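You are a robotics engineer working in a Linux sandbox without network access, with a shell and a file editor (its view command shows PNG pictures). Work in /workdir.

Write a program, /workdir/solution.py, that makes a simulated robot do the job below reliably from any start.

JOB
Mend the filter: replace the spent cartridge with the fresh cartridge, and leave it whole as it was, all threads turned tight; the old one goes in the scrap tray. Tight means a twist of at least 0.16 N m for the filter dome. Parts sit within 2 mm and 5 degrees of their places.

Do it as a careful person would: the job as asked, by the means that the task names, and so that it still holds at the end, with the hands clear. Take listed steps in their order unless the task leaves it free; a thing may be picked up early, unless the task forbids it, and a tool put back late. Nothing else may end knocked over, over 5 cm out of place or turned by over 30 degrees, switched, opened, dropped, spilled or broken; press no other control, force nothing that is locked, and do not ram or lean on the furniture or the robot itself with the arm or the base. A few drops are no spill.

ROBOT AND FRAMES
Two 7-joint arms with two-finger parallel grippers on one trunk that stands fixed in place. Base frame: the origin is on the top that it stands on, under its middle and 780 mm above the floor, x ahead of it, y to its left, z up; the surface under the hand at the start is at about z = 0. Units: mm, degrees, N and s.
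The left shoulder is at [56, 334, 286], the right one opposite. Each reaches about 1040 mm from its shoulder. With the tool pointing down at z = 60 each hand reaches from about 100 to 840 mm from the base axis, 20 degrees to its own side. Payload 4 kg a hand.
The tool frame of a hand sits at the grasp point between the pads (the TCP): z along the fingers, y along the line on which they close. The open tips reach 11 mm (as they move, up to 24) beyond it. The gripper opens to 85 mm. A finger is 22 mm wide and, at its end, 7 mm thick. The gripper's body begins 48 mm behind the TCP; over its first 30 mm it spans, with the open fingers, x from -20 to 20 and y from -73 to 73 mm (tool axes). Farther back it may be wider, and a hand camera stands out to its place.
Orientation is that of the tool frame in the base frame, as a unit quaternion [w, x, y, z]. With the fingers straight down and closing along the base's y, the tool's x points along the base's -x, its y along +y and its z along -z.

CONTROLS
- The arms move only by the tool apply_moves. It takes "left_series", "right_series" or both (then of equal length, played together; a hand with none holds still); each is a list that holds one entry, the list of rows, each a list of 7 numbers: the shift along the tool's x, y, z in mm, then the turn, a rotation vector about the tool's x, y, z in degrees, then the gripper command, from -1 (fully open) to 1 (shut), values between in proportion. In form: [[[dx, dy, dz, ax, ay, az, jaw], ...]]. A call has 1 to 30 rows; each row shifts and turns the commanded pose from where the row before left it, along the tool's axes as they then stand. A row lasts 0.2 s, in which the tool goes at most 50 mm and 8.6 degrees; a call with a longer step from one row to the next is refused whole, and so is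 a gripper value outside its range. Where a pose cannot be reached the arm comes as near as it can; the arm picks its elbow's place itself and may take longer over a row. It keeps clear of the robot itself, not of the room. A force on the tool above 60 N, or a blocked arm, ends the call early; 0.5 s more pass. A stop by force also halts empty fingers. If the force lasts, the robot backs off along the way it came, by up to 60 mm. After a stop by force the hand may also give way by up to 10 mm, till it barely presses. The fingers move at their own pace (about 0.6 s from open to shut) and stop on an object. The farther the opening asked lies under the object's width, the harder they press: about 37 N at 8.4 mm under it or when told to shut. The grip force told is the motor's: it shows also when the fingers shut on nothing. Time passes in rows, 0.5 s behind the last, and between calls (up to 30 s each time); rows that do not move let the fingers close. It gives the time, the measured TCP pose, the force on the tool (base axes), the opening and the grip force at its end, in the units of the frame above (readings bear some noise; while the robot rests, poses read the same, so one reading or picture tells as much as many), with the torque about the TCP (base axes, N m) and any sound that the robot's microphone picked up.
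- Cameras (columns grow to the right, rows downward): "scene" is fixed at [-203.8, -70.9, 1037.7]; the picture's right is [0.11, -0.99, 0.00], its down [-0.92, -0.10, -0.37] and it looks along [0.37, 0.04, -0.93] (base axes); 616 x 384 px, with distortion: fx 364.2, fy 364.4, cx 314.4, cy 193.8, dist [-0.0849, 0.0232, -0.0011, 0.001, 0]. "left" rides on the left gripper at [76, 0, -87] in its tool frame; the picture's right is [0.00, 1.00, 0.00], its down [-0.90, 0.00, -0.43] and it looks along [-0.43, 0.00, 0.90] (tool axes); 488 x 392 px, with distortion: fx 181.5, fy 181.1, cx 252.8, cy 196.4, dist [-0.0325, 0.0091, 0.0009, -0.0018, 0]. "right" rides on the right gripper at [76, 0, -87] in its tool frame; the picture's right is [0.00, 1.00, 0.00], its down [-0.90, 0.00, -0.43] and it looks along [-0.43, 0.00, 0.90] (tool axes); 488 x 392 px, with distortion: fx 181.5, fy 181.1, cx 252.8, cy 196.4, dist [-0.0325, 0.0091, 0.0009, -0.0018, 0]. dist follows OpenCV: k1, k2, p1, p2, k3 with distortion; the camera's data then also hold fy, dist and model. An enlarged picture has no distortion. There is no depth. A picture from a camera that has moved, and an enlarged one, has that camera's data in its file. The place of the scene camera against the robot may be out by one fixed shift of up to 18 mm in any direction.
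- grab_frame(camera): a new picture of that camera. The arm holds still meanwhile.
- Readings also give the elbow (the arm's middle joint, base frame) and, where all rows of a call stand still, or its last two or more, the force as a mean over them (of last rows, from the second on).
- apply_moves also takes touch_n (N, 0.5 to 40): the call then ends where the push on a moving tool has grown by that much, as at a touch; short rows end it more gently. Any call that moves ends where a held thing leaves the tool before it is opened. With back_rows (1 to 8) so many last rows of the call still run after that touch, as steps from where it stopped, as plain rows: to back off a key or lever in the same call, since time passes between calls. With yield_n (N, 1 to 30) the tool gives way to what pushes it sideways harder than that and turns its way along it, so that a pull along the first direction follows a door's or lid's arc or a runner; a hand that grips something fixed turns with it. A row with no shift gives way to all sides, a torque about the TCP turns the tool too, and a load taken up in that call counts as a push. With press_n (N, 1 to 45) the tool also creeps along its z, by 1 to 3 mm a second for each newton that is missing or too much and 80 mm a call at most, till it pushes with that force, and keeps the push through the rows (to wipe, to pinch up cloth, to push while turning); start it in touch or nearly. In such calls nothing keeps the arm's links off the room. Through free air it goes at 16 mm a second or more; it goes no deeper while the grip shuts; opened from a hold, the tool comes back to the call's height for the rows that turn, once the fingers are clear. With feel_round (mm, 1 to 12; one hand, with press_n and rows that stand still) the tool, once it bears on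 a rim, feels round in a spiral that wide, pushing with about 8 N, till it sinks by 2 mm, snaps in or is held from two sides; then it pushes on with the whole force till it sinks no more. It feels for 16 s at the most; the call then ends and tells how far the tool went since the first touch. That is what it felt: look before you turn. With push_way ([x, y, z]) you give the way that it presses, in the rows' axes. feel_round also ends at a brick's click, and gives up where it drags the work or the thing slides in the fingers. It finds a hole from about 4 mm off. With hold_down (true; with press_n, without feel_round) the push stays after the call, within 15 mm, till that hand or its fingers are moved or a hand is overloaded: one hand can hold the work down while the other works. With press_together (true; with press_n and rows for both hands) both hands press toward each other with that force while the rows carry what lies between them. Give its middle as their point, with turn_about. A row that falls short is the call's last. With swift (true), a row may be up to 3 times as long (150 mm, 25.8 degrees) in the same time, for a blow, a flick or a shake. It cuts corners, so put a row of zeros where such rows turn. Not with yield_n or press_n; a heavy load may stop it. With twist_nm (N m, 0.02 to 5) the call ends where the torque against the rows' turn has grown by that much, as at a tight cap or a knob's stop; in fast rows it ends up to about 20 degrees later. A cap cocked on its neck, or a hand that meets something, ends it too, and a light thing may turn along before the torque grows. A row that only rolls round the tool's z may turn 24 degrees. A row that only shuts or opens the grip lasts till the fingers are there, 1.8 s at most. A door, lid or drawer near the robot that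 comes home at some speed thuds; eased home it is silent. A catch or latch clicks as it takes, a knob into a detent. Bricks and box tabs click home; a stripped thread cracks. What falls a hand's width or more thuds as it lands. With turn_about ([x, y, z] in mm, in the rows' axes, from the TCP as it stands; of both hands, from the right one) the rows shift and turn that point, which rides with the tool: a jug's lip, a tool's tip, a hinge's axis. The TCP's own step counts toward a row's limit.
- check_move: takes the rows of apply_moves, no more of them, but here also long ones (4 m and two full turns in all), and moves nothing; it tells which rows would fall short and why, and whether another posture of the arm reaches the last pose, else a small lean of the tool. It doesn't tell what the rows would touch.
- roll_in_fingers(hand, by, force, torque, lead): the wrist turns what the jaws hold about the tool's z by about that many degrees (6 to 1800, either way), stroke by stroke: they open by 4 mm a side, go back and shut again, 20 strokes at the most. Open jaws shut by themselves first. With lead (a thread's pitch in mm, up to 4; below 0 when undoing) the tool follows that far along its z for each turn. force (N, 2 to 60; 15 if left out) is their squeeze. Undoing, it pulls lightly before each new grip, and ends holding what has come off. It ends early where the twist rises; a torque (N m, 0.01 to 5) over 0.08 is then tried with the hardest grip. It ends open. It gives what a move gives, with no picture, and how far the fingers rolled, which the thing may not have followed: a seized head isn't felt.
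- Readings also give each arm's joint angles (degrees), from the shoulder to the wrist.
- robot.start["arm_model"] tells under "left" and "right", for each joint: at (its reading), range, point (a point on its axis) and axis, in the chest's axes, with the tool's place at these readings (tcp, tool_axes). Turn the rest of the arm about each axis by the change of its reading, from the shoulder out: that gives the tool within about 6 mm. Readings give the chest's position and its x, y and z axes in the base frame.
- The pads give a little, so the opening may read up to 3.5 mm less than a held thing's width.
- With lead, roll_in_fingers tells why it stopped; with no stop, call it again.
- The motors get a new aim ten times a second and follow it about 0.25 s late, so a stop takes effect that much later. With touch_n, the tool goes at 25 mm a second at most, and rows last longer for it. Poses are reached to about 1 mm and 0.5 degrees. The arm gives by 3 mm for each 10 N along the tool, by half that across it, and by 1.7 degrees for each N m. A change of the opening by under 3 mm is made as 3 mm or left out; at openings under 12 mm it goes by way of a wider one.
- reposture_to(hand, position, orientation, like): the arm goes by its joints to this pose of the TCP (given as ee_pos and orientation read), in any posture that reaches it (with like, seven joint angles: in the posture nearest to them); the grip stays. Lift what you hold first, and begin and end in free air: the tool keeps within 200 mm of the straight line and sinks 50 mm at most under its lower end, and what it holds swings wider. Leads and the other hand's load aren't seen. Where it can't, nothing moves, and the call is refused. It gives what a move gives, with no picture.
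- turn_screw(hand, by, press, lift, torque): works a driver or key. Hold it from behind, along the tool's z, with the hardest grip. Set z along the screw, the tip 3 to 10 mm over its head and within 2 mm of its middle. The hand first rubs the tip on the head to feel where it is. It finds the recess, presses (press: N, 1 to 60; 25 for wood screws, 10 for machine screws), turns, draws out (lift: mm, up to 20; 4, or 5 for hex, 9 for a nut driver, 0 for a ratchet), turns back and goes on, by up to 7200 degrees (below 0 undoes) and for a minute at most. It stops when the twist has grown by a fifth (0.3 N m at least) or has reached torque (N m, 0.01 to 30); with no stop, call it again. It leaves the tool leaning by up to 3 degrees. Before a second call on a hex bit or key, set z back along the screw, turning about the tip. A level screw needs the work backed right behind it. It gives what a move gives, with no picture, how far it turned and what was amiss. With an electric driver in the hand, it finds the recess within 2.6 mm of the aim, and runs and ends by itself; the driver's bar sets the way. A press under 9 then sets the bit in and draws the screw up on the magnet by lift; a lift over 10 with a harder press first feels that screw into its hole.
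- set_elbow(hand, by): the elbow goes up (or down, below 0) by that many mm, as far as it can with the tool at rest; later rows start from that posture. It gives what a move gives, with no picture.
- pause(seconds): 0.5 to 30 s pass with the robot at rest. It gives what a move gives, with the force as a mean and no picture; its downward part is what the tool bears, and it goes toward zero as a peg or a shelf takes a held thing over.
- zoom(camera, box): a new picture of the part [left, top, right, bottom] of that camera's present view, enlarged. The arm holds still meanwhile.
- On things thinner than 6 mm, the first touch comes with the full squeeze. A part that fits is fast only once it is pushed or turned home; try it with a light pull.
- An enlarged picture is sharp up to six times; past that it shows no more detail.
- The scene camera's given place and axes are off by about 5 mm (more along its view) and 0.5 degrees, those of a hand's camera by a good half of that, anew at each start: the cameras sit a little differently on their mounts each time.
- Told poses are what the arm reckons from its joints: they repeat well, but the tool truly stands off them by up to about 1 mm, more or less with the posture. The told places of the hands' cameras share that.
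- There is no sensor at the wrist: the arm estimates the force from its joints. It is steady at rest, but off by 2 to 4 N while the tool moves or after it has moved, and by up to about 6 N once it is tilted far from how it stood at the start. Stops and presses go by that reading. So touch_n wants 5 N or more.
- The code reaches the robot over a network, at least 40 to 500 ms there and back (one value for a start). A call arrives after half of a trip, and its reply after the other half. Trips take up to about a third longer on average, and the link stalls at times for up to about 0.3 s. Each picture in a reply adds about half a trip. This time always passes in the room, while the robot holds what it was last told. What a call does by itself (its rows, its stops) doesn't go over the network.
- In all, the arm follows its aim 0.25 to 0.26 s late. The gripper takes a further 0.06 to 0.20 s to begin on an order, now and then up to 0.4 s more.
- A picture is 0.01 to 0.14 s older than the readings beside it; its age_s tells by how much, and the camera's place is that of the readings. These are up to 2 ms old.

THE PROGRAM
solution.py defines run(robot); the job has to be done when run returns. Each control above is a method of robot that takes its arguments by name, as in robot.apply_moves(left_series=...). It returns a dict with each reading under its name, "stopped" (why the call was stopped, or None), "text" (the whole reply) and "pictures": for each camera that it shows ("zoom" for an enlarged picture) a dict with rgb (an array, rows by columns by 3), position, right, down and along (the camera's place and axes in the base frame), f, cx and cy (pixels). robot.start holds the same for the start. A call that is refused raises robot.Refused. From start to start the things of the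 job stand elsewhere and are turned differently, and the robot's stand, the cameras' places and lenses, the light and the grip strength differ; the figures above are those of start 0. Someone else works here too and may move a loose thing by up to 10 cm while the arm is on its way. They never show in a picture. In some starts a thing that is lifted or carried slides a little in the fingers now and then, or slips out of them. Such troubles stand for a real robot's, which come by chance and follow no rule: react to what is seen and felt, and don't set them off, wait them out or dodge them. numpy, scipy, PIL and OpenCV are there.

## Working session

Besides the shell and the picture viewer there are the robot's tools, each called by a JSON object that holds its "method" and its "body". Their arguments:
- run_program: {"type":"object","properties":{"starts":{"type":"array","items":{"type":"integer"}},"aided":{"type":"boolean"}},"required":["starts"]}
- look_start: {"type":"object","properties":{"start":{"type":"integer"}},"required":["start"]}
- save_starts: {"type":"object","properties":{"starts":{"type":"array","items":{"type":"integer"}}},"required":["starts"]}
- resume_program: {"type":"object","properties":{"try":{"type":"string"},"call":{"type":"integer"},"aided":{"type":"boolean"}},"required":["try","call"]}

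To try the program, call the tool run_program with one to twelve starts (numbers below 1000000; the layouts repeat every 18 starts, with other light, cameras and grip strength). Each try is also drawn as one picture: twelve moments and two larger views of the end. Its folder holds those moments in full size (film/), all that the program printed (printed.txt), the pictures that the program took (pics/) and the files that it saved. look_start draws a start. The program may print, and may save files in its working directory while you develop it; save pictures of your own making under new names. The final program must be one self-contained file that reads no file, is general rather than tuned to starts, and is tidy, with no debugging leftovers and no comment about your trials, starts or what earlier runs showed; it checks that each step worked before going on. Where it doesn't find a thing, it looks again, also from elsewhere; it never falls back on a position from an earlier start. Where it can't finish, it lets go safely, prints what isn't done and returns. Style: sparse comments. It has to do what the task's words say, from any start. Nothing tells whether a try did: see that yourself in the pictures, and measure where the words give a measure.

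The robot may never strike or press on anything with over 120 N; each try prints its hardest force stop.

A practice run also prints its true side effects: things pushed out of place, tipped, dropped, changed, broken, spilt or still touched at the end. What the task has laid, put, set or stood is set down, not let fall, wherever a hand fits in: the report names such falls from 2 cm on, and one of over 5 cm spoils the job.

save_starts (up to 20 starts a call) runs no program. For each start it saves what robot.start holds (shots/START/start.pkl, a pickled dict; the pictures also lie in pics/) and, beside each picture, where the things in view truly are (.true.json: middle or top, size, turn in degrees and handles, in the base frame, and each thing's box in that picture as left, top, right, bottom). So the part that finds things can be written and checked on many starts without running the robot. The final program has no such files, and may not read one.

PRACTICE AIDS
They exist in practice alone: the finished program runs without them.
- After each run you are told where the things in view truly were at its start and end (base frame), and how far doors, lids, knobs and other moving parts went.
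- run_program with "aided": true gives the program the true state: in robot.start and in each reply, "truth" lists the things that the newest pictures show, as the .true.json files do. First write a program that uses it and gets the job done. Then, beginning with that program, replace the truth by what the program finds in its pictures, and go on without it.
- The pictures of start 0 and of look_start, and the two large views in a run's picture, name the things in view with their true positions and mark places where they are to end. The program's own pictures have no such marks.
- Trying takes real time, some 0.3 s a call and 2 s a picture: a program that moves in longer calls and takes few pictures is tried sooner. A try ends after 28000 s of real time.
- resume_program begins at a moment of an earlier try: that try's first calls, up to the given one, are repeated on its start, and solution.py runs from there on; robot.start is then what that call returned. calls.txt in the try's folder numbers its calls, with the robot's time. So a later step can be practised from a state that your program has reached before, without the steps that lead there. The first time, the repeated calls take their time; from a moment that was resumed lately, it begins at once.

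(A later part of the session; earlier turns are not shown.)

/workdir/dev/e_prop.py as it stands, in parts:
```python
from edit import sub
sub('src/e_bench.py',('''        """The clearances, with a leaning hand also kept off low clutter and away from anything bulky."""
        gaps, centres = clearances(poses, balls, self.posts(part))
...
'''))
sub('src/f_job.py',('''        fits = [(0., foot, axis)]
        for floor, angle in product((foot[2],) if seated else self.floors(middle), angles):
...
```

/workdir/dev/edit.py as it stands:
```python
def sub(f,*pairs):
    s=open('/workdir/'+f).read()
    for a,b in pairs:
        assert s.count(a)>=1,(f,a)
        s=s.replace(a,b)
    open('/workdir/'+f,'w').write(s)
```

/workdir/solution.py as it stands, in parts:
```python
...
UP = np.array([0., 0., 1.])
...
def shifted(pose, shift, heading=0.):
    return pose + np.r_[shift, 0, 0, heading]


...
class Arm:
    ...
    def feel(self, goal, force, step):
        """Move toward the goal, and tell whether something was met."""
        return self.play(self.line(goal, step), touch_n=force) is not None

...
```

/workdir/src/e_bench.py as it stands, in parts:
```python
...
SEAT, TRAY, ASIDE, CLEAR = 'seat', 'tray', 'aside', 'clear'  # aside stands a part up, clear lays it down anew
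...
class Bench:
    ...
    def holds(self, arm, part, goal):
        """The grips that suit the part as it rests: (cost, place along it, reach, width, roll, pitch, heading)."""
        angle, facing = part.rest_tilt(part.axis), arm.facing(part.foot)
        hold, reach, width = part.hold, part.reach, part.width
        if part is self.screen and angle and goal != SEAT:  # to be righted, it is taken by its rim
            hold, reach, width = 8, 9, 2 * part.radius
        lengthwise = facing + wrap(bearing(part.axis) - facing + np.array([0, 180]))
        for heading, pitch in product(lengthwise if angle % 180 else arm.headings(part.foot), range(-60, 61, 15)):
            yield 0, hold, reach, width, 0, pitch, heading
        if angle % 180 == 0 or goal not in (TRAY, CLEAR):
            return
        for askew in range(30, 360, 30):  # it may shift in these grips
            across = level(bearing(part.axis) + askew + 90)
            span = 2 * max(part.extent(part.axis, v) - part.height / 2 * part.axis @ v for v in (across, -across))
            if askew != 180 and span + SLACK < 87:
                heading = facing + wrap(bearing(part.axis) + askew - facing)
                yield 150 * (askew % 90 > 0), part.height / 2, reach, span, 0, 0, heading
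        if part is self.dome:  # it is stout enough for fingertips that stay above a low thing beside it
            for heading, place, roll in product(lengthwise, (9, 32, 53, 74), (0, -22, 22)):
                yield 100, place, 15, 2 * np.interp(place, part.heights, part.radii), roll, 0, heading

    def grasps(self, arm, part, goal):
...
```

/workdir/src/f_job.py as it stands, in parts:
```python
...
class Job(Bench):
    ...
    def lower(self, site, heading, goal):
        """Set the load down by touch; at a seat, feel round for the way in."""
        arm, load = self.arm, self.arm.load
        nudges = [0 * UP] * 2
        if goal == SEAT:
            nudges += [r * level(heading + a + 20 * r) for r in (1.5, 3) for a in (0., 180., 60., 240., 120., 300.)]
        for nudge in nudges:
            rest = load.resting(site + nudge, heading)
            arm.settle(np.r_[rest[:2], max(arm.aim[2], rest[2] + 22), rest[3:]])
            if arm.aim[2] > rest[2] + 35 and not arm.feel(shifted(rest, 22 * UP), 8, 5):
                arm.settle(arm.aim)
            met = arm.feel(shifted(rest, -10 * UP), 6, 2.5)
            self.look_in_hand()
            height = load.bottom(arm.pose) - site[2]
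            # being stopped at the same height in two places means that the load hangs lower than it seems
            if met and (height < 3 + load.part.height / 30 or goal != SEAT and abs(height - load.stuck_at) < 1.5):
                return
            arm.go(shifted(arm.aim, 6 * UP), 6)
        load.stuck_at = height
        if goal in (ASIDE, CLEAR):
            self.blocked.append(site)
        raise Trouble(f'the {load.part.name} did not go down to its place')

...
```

```bash
cd /workdir && cat > /tmp/ed.py <<'EOF'
import sys; sys.path.insert(0,'dev')
from edit import sub
sub('src/e_bench.py',
 ("                yield 100, place, 15, 2 * np.interp(place, part.heights, part.radii), roll, 0, heading\n",
  "                span = 2 * np.interp(place, part.heights, part.radii)\n"
  "                yield 100 + 2 * abs(place - part.height / 2), place, 15, span, roll, 0, heading\n"))
sub('src/f_job.py',
 ("            met = arm.feel(shifted(rest, -10 * UP), 6, 2.5)\n",
  "            met = any(arm.feel(shifted(rest, -depth * UP), 6, 2.5) for depth in (10, 32)[:1 + (goal != SEAT)])\n"))
EOF
python /tmp/ed.py && ./mk.sh && python dev/lint.py; wc -l solution.py; cat src/b_view.py src/c_things.py
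```

```text
unused def run
1481 solution.py


# ---- pictures ----

class View:
    """A hand camera's picture. mount is the lens's offset from the TCP and a small turn, in its axes."""

    def __init__(self, picture, tcp, mount, balance=1.):
        self.picture, self.tcp, self.mount = picture, tcp, mount
        self.rgb = np.minimum(np.asarray(picture['rgb']) * balance, 255).astype(np.float32)
        self.told = np.array([picture[k] for k in ('right', 'down', 'along')], float).T
        self.eye = tcp + self.told @ mount[:3]
        tone = cv2.GaussianBlur(np.log(self.rgb + 40), (0, 0), .7 if 'dist' in picture else 1.)
        gx, gy = cv2.Sobel(tone, -1, 1, 0, scale=1 / 8), cv2.Sobel(tone, -1, 0, 1, scale=1 / 8)
        self.slope = np.dstack([gx.mean(2), gy.mean(2)])
        self.tensor = np.dstack([(gx * gx - gy * gy).mean(2), 2 * (gx * gy).mean(2)])
        self.energy = (gx * gx + gy * gy).mean(2)
        self.grain = self.tensor / (self.energy + 4 * np.median(self.energy) + 3e-4)[..., None]
        self.hsv = cv2.cvtColor(cv2.GaussianBlur(self.rgb / 255, (0, 0), .8), cv2.COLOR_RGB2HSV)
        self.novel = np.ones(self.energy.shape, bool)

    def project(self, points, mount=None):
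        p, mount = self.picture, self.mount if mount is None else mount
        q = ((points - self.tcp) @ self.told - mount[:3]) @ turn(mount[3:])
        depth = np.maximum(q[..., 2], 1.)
        x, y = np.clip(q[..., 0] / depth, -3, 3), np.clip(q[..., 1] / depth, -3, 3)
        if 'dist' in p:
            k1, k2, p1, p2, k3 = p['dist']
            r2 = x * x + y * y
            s = 1 + r2 * (k1 + r2 * (k2 + r2 * k3))
            x, y = x * s + 2 * p1 * x * y + p2 * (r2 + 2 * x * x), y * s + p1 * (r2 + 2 * y * y) + 2 * p2 * x * y
        return np.stack([p['cx'] + p['f'] * x, p['cy'] + p.get('fy', p['f']) * y], -1)

    def scale(self, point):
        """Pixels to the millimetre at a point."""
        return self.picture['f'] / max((point - self.eye) @ self.told[:, 2], 1.)

    def shows(self, pixels):
        return np.all((pixels > 1) & (pixels < np.array(self.rgb.shape[1::-1]) - 2), -1)

    def read(self, image, pixels):
        flat = pixels.reshape(-1, 2).astype(np.float32)
        table = np.resize(flat, (len(flat) // 1024 + 1, 1024, 2))
        values = cv2.remap(np.asarray(image, np.float32), table, None, cv2.INTER_LINEAR)
        return values.reshape(-1, *image.shape[2:])[:len(flat)].reshape(pixels.shape[:-1] + image.shape[2:])

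    def normals(self, points, tangents):
        pixels = self.project(points)
        along = unit(self.project(points + tangents * .5) - pixels)
        return pixels, along[..., ::-1] * (1, -1)

    def agreement(self, field, points, tangents, shifts=np.zeros((1, 3))):
        """For each shift of an outline, how well the picture's edges run along it (0 to 1)."""
        n = self.normals(points + shifts.mean(0), tangents)[1]
        return (self.read(field, self.project(points + shifts[:, None])) * doubled(n)).sum(-1).mean(-1)

    def softened(self, slack):
        return cv2.GaussianBlur(self.grain, (0, 0), slack)

    def edges(self, points, tangents, reach, rising=False):
        """The strongest edge across each outline point: pixel, normal and weight."""
        pixels, n = self.normals(points, tangents)
        offsets = np.linspace(-1, 1, 25) * max(reach * self.scale(points.mean(0)), 1.5)
        probes = pixels[:, None] + n[:, None] * offsets[:, None]
        if rising:
            strength = (self.read(self.slope, probes) * n[:, None]).sum(-1)
        else:
            strength = np.sqrt(np.maximum((self.read(self.tensor, probes) * doubled(n)[:, None]).sum(-1), 0))
        rows = np.arange(len(points))
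        best = np.argmax(strength * np.exp(-.7 * (offsets / offsets[-1]) ** 2), 1).clip(1, 23)
        a, b, c = (strength[rows, best + k] for k in (-1, 0, 1))
        between = np.clip((c - a) / np.maximum(4 * b - 2 * a - 2 * c, 1e-9), -2, 2)
        peak = offsets[best] + (offsets[1] - offsets[0]) * between
        found = pixels + n * peak[:, None]
        weight = (self.read(self.grain, found) * doubled(n)).sum(-1).clip(0, 1)
        return found, n, weight * self.shows(found) * (b > 0)


def doubled(n):
    return np.stack([n[..., 0] ** 2 - n[..., 1] ** 2, 2 * n[..., 0] * n[..., 1]], -1)


def white_balance(picture):
    """Gains that take the colour cast out of a hand camera, judged by the grey gripper at the foot of its view."""
    rows, columns, _ = np.shape(picture['rgb'])
    grey = np.asarray(picture['rgb'])[int(.89 * rows):, int(.44 * columns):int(.6 * columns)].mean((0, 1)) + 1
    return np.clip(grey.mean() / grey, .75, 1.33) ** .8


def hued(view, low, high, saturation, value):
    hue = wrap(view.hsv[..., 0])
    return (hue > low) & (hue < high) & (view.hsv[..., 1] > saturation) & (view.hsv[..., 2] > value)


def brass(view):
    return hued(view, 24, 60, .33, .2)


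def red(view):
    return hued(view, -16, 20, .42, .15)


def brown(view):
    return hued(view, 8, 48, .2, .1)


def white(view):
    return (view.hsv[..., 1] < .27) & (view.hsv[..., 2] > .36)


def glass(view):
    """Glass has no colour to go by; in a view of the counter it is sought where something new has come."""
    return view.novel


# ---- the things of the job ----

def solve(residuals, start):
    return least_squares(residuals, start, loss='soft_l1', max_nfev=40).x


def misfit(view, points, edges, reach, mount=None):
    """How far outline points lie from their edges, weighted so that an outline counts as a few readings."""
    found, normals, weight = edges
    off = ((view.project(points, mount) - found) * normals).sum(-1) / view.scale(points.mean(0))
    soft = .12 + .25 * reach
    return weight * off / np.hypot(1, off / soft) / (.15 * np.sqrt(len(points) / 8))


def ring(centre, axis, radius):
    u = unit(np.cross(axis, [.48, .64, .6]))
    a = np.linspace(0, 2 * np.pi, int(10 + 1.6 * radius), endpoint=False)[:, None]
    out = np.cos(a) * u + np.sin(a) * np.cross(axis, u)
    return centre + radius * out, np.cross(axis, out)


class Part:
    """A round part. Its profile and rims are (height, radius); foot and axis say where it is.

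    It is gripped at the height hold, where it is width wide, with the TCP reach behind that place.
    tilts maps each angle at which it can lie to the one to let it go at, on its way back upright.
    match holds the scores that show it in a picture, standing and lying. A bore tells the top from the closed bottom.
    """

    def __init__(self, name, profile, rims, colour, hold, reach, width, tilts, match, bore=0.):
        self.name, self.rims, self.colour, self.tilts, self.match = name, rims, colour, tilts, match
        self.heights, self.radii = np.array(profile, float).T
        self.height, self.radius = self.heights[-1], self.radii.max()
        self.hold, self.reach, self.width, self.bore = hold, reach, width, bore
        self.foot, self.axis, self.known, self.tumbled = None, UP, False, False
        self.missed_at, self.laid_at, self.fumbled = [], [], []

    @property
    def middle(self):
        return self.foot + self.axis * self.height / 2

    @property
    def floor(self):
        return self.foot[2] - self.lift(self.axis)

    def place(self, foot, axis=UP):
        self.foot, self.axis, self.known = foot, axis, True
        self.tumbled |= tilt(axis) > 45

    def lose(self):
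        self.missed_at.append(self.middle)
        self.known = False

    def extent(self, axis, way):
        """How far the part reaches from its foot along a way."""
        return np.max(self.heights * (axis @ way) + self.radii * np.linalg.norm(np.cross(axis, way)))

    def lift(self, axis):
        return self.extent(axis, -UP)

    def rest_tilt(self, axis):
        return min((0, *self.tilts), key=lambda angle: abs(angle - tilt(axis)))

    def margin(self, score, axis):
        return score - self.match[self.rest_tilt(axis) > 60]

    def right_way(self, view, foot, axis):
        """The same place, turned end for end if the end in view says so."""
        top = foot + self.height * axis
        for end, out in ((foot, -axis), (top, axis)):
            if unit(view.eye - end) @ out > .5:
                rings = (view.project(ring(end, axis, self.bore * s)[0]) for s in (.7, 1.5))
                inner, outer = (view.read(view.hsv, pixels)[:, 2].mean() for pixels in rings)
                if (abs(inner / outer - 1) > .08) != (end is top):
                    return top, -axis
        return foot, axis

    def hides(self, points, eye, foot, axis, margin=-.5):
        rays = points + unit(eye - points) * np.arange(1., self.height + 2 * self.radius)[:, None, None] - foot
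        h = rays @ axis
        r = np.linalg.norm(rays - h[..., None] * axis, axis=-1)
        inside = (np.abs(h - self.height / 2) < self.height / 2 + margin)
        return (inside & (r < np.interp(h, self.heights, self.radii) + margin)).any(0)

    def outline(self, eye, foot, axis, above=-np.inf):
        """Points and tangents of the rims and flanks that are seen from eye."""
        rise = (eye - foot) @ axis
        distance = np.linalg.norm(eye - foot - rise * axis)
        u = unit(eye - foot - rise * axis + 1e-6 * np.cross(axis, [.6, .8, 0]))
        v = np.cross(axis, u)
        points, tangents = map(list, np.hstack([ring(foot + h * axis, axis, r) for h, r in self.rims]))
        for h0, r0, h1, r1 in zip(self.heights, self.radii, self.heights[1:], self.radii[1:]):
            cos = (r0 - (r0 - r1) / (h1 - h0) * (rise - h0)) / max(distance, 1e-6)
            for side in (-1, 1) if abs(cos) < .95 and h1 - h0 > 4 else ():
                out = cos * u + side * np.sqrt(1 - cos ** 2) * v
                a, b = foot + h0 * axis + r0 * out, foot + h1 * axis + r1 * out
                for s in np.linspace(0, 1, int((h1 - h0) / 5) + 2)[1:-1]:
                    points.append(a + s * (b - a))
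                    tangents.append(unit(b - a))
        points, tangents = np.array(points), np.array(tangents)
        seen = ~self.hides(points, eye, foot, axis) & (points[:, 2] > above)
        return points[seen], tangents[seen]

    def tint(self, view, coloured, points, foot, axis):
        """How well the inside of an outline has the part's colour (0 to 1)."""
        inner = .7 * points + .3 * (foot + axis * self.height / 2)
        return min(1., 1.5 * view.read(coloured, view.project(inner)).mean())

    def guesses(self, view, centre, half, step, axes, floors):
        """Resting places around centre where the picture suits the part, best first."""
        found, tile = [], min(half, 24)
        field = view.softened(max(.45 * step * view.scale(centre), .6))
        coloured = self.colour(view).astype(np.float32)
        mask = cv2.blur(coloured, (int(self.radius * view.scale(centre)) + 1,) * 2)
        for corner in lattice(centre, half + tile - 1, 2 * tile).reshape(-1, 3):
            cells = lattice(corner, tile, step).reshape(-1, 3)
            pixels = view.project(cells)
            cells = cells[view.shows(pixels) & (cells[:, 0] > TRUNK[0]) & (view.read(mask, pixels) > .25)]
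            for floor, axis in product(floors(corner), axes) if len(cells) else ():
                z = floor + self.lift(axis) + axis[2] * self.height / 2
                middles = view.eye + (cells - view.eye) * (z - view.eye[2]) / (centre[2] - view.eye[2])
                feet = middles - axis * self.height / 2
                points, tangents = self.outline(view.eye, feet.mean(0), axis)
                scores = view.agreement(field, points, tangents, feet - feet.mean(0))
                k = np.argmax(scores)
                tint = self.tint(view, coloured, points + feet[k] - feet.mean(0), feet[k], axis)
                found.append((scores[k] * tint, feet[k], axis))
        return sorted(found, key=lambda guess: -guess[0])

    def refine(self, view, foot, axis, slack, above=-np.inf, reaches=(2.5, 1.5, .8)):
        """Fit the outline; slack is how far it may move sideways and up (mm) and lean (degrees)."""
        spread = np.array([slack[0], slack[0], slack[1], slack[2], slack[2], 4], float)
        pivot, x = foot + axis * self.hold, np.zeros(6)
        for reach in reaches:
            R = turn(x[3:])
            now = pivot + x[:3] - R @ axis * self.hold, R @ axis
            points, tangents = self.outline(view.eye, *now, above)
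            edges = view.edges(points, tangents, reach)
            local = (points - pivot - x[:3]) @ R
            x = solve(lambda y: np.r_[misfit(view, pivot + y[:3] + local @ turn(y[3:]).T, edges, reach), y / spread], x)
        axis = turn(x[3:]) @ axis
        foot = pivot + x[:3] - axis * self.hold
        points, tangents = self.outline(view.eye, foot, axis, above)
        score = view.agreement(view.softened(.7), points, tangents)[0]
        return score * self.tint(view, self.colour(view), points, foot, axis), foot, axis


def make_parts():
    tube, lips = [(0, 16), (62, 16)], [(0, 15.8), (62, 15.88), (62, 7.6)]
    return (
        Part('dome', [(0, 27), (18, 27), (18.1, 25), (86, 25), (97.5, 7.8), (118, 7.8)],
             [(0, 27), (18, 27), (86, 24.8), (97.5, 7.5), (118, 7.7), (118, 5.1)],
             glass, 74, 9, 49, {92: 0}, (.42, .3)),
        Part('brass screen', [(0, 6), (7, 6), (7.1, 17.8), (9, 17.8), (9.1, 6.3), (24, 6.3)],
             [(0, 6), (8, 17.95), (9.1, 6.3), (24, 6.3)], brass, 14, 20, 13, {30: 8, 127: 50}, (.6, .39)),
        Part('spent cartridge', tube, lips, brown, 47, 9, 31, {90: 0, 180: 90}, (.52, .45), 7.6),
        Part('fresh cartridge', tube, lips, white, 47, 9, 31, {90: 0, 180: 90}, (.52, .45), 7.6))


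class Base:
    """The filter's plate, with the socket and the threaded neck at its middle."""
    PLATE, SEAL, NECK, PITCH = 18., 20., 38., 3.
    SEATS = 22., 77., 26.  # where the cartridge, the screen and the loose dome have their feet

    def __init__(self, dome):
        self.dome, self.centre, self.yaw, self.known = dome, None, 0., False

    def at(self, z):
        return self.centre + UP * z

    @staticmethod
    def outline(centre, yaw):
        points, tangents = [], []
        for k, (out, half) in enumerate([(64.5, 24), (27.5, 60)] * 2):
            s = np.arange(-half, half + 1, 3.)[:, None]
            points += list(centre + 16.6 * UP + out * level(yaw + 90. * k) + s * level(yaw + 90. * k + 90))
            tangents += [level(yaw + 90. * k + 90)] * len(s)
        return np.array(points), np.array(tangents)

    def open_outline(self, view, centre, yaw):
        points, tangents = self.outline(centre, yaw)
        seen = view.shows(view.project(points)) & ~self.dome.hides(points, view.eye, centre + 17 * UP, UP, 2.5)
        return points[seen], tangents[seen], seen

    def guesses(self, view, centre, half, step):
        """Places and turns around centre where the picture suits the plate, best first."""
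        found, tile = [], min(half, 24)
        field, reds = view.softened(max(.45 * step * view.scale(centre), .6)), red(view)
        marks = cv2.dilate((brass(view) | reds).astype(np.uint8), np.ones((int(25 * view.scale(centre)) + 1,) * 2))
        for corner in lattice(centre, half + tile - 1, 2 * tile).reshape(-1, 3):
            cells = lattice(corner, tile, step).reshape(-1, 3)
            if half > tile:
                cells = cells[sum(view.read(marks, view.project(cells + UP * z)) for z in self.SEATS[:2]) > .5]
            for yaw in self.yaw + np.arange(-90, 90, 1.4 * step) if len(cells) else ():
                points, tangents, seen = self.open_outline(view, cells.mean(0), yaw)
                if seen.mean() > .25:
                    scores = view.agreement(field, points, tangents, cells - cells.mean(0))
                    best = cells[np.argmax(scores)]
                    inner = .8 * (points - cells.mean(0)) + best + 3.5 * UP
                    found.append((scores.max() * (1 - view.read(reds, view.project(inner)).mean()), best, yaw))
        return sorted(found, key=lambda guess: -guess[0])

    def fit(self, views, near, half, told_mount=None):
        """Fit the plate in some views, and keep a good fit. Given the told mount, the true one is fitted too."""
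        self.known = False
        seeds = [guess[1:] for view in views for guess in self.guesses(view, near, half, 1.5)[:1]]
        if len(seeds) < len(views):
            return False
        x = np.r_[seeds[0][0][:2], seeds[0][1], views[0].mount]
        free = 3 if told_mount is None else 9
        for reach in (4, 2.5, 1.5, .8):
            seen = []
            for view, seed in zip(views, seeds):
                points, tangents, kept = self.open_outline(view, *seed)
                seen.append((view, kept, view.edges(points, tangents, reach, rising=True)))

            def residuals(y):
                y = np.r_[y, x[free:]]
                points = self.outline(np.r_[y[:2], 0], y[2])[0]
                prior = (y[3:] - told_mount) / [4, 4, 6, .35, .35, .35] if free > 3 else []
                misfits = [misfit(v, points[kept], edges, reach, y[3:]) for v, kept, edges in seen]
                return np.concatenate(misfits + [prior])

            x = np.r_[solve(residuals, x[:free]), x[free:]]
            seeds = [(np.r_[x[:2], 0], x[2])] * len(views)
            for view in views:
                view.mount = x[3:]
        self.score = min(v.agreement(v.softened(.7), *self.open_outline(v, *seeds[0])[:2])[0] for v in views)
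        if self.score > .55:
            (self.centre, self.yaw), self.known = seeds[0], True
        return self.known


class Tray:
    FLOOR, RIM = 4., 28.

    def __init__(self):
        self.centre, self.yaw, self.half, self.known = np.zeros(3), 0., np.zeros(2), False

    def find(self, view, base):
        cells = lattice(np.r_[view.tcp[:2], self.RIM / 2], 450, 2)
        mask = view.read(red(view), view.project(cells)) > .5
        mask &= np.linalg.norm(cells - base.at(self.RIM / 2), axis=-1) > 36
        count, labels = cv2.connectedComponents(cv2.dilate(mask.astype(np.uint8), np.ones((7, 7))))
        for label in sorted(range(1, count), key=lambda k: -np.sum(labels == k))[:3]:
            blob = cells[mask & (labels == label)][:, :2].astype(np.float32)
            centre, size, yaw = cv2.minAreaRect(blob)
            if 80 < min(size) < 120 and 110 < max(size) < 160 and 4 * len(blob) > .4 * size[0] * size[1]:
                self.centre, self.yaw, self.half, self.known = np.r_[centre, 0], yaw, np.array(size) / 2 - 6, True
                return True
        return False

    def holds(self, point, margin):
        local = (point - self.centre) @ turn([0, 0, self.yaw])
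        return self.known and bool(np.all(np.abs(local[:2]) < self.half - margin))

    def rim(self):
        square = [(s, t) for s, t in product(np.linspace(-1, 1, 9), repeat=2) if max(abs(s), abs(t)) == 1]
        return self.centre[:2] + (square * self.half) @ turn([0, 0, self.yaw])[:2, :2].T


class Counter:
    """What has been seen bare: lately, and ever, since glare moves between views.

    Ground is the part of it that joins the robot's foot, which a flat dark thing's top does not.
    """
    STEP, BULKY = 3, 52  # a cell, and half the width of a bulky thing

    def __init__(self):
        self.cells = lattice(np.array([250., 0, 0]), 600, self.STEP)
        self.ever = self.ground = np.zeros(self.cells.shape[:2], bool)
        self.near, self.votes = self.cells[..., 0] < TRUNK[1], np.zeros(self.ever.shape, int)
        self.measure(self.ever)

    def add(self, view, lowest):
        pixels = view.project(self.cells)
        seen = view.shows(pixels) & (pixels[..., 1] < lowest)
        seen &= np.linalg.norm(self.cells - view.eye, axis=-1) < 1.5 * view.eye[2]
        below = np.linalg.norm(self.cells[..., :2] - view.tcp[:2], axis=-1) < 200
        sample = seen & (self.ever if self.ever.any() else below)
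        if sample.sum() < 500:
            return
        _, saturation, value = np.moveaxis(view.read(view.hsv, pixels), -1, 0)
        energy = view.read(view.energy, pixels)
        busy = value > 1.75 * np.percentile(value[sample], 25)
        busy |= (saturation > .4) & (value > .2)
        busy |= energy > 5 * np.median(energy[sample]) + 1e-3
        bare = seen & (cv2.dilate(busy.astype(np.uint8), np.ones((3, 3))) == 0)
        marks = np.zeros(view.novel.shape, np.uint8)
        marks[tuple(pixels[seen & self.ever & ~bare][:, ::-1].astype(int).T)] = 1
        view.novel = cv2.dilate(marks, np.ones((3, 3))) > 0
        labels = cv2.connectedComponents(cv2.erode(bare.astype(np.uint8), np.ones((7, 7))), connectivity=4)[1]
        joined = np.isin(labels, labels[self.near]) & (labels > 0)
        self.ground = self.ground | (cv2.dilate(joined.astype(np.uint8), np.ones((7, 7))) > 0)
        self.ever, self.votes = self.ever | bare, self.votes + 2 * bare - seen
        self.measure(bare)

    def measure(self, lately):
        def depth(mask):
            return cv2.distanceTransform(mask.astype(np.uint8), cv2.DIST_L2, 5).clip(max=1000) * self.STEP
        cores = depth((~self.ever | (self.votes < 0)) & ~self.near) > self.BULKY
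        self.maps = dict(ever=depth(self.ever), ground=depth(self.ground), lately=depth(lately),
                         bulky=depth(~cores) - self.BULKY)

    def room(self, points, kind='ever'):
        """How far each point is from what isn't bare counter, or from what is bulky and so may be tall."""
        index = np.rint((points[..., :2] - self.cells[0, 0, :2]) / self.STEP).astype(int).clip(0, len(self.cells) - 1)
        return self.maps[kind][index[..., 0], index[..., 1]]
```

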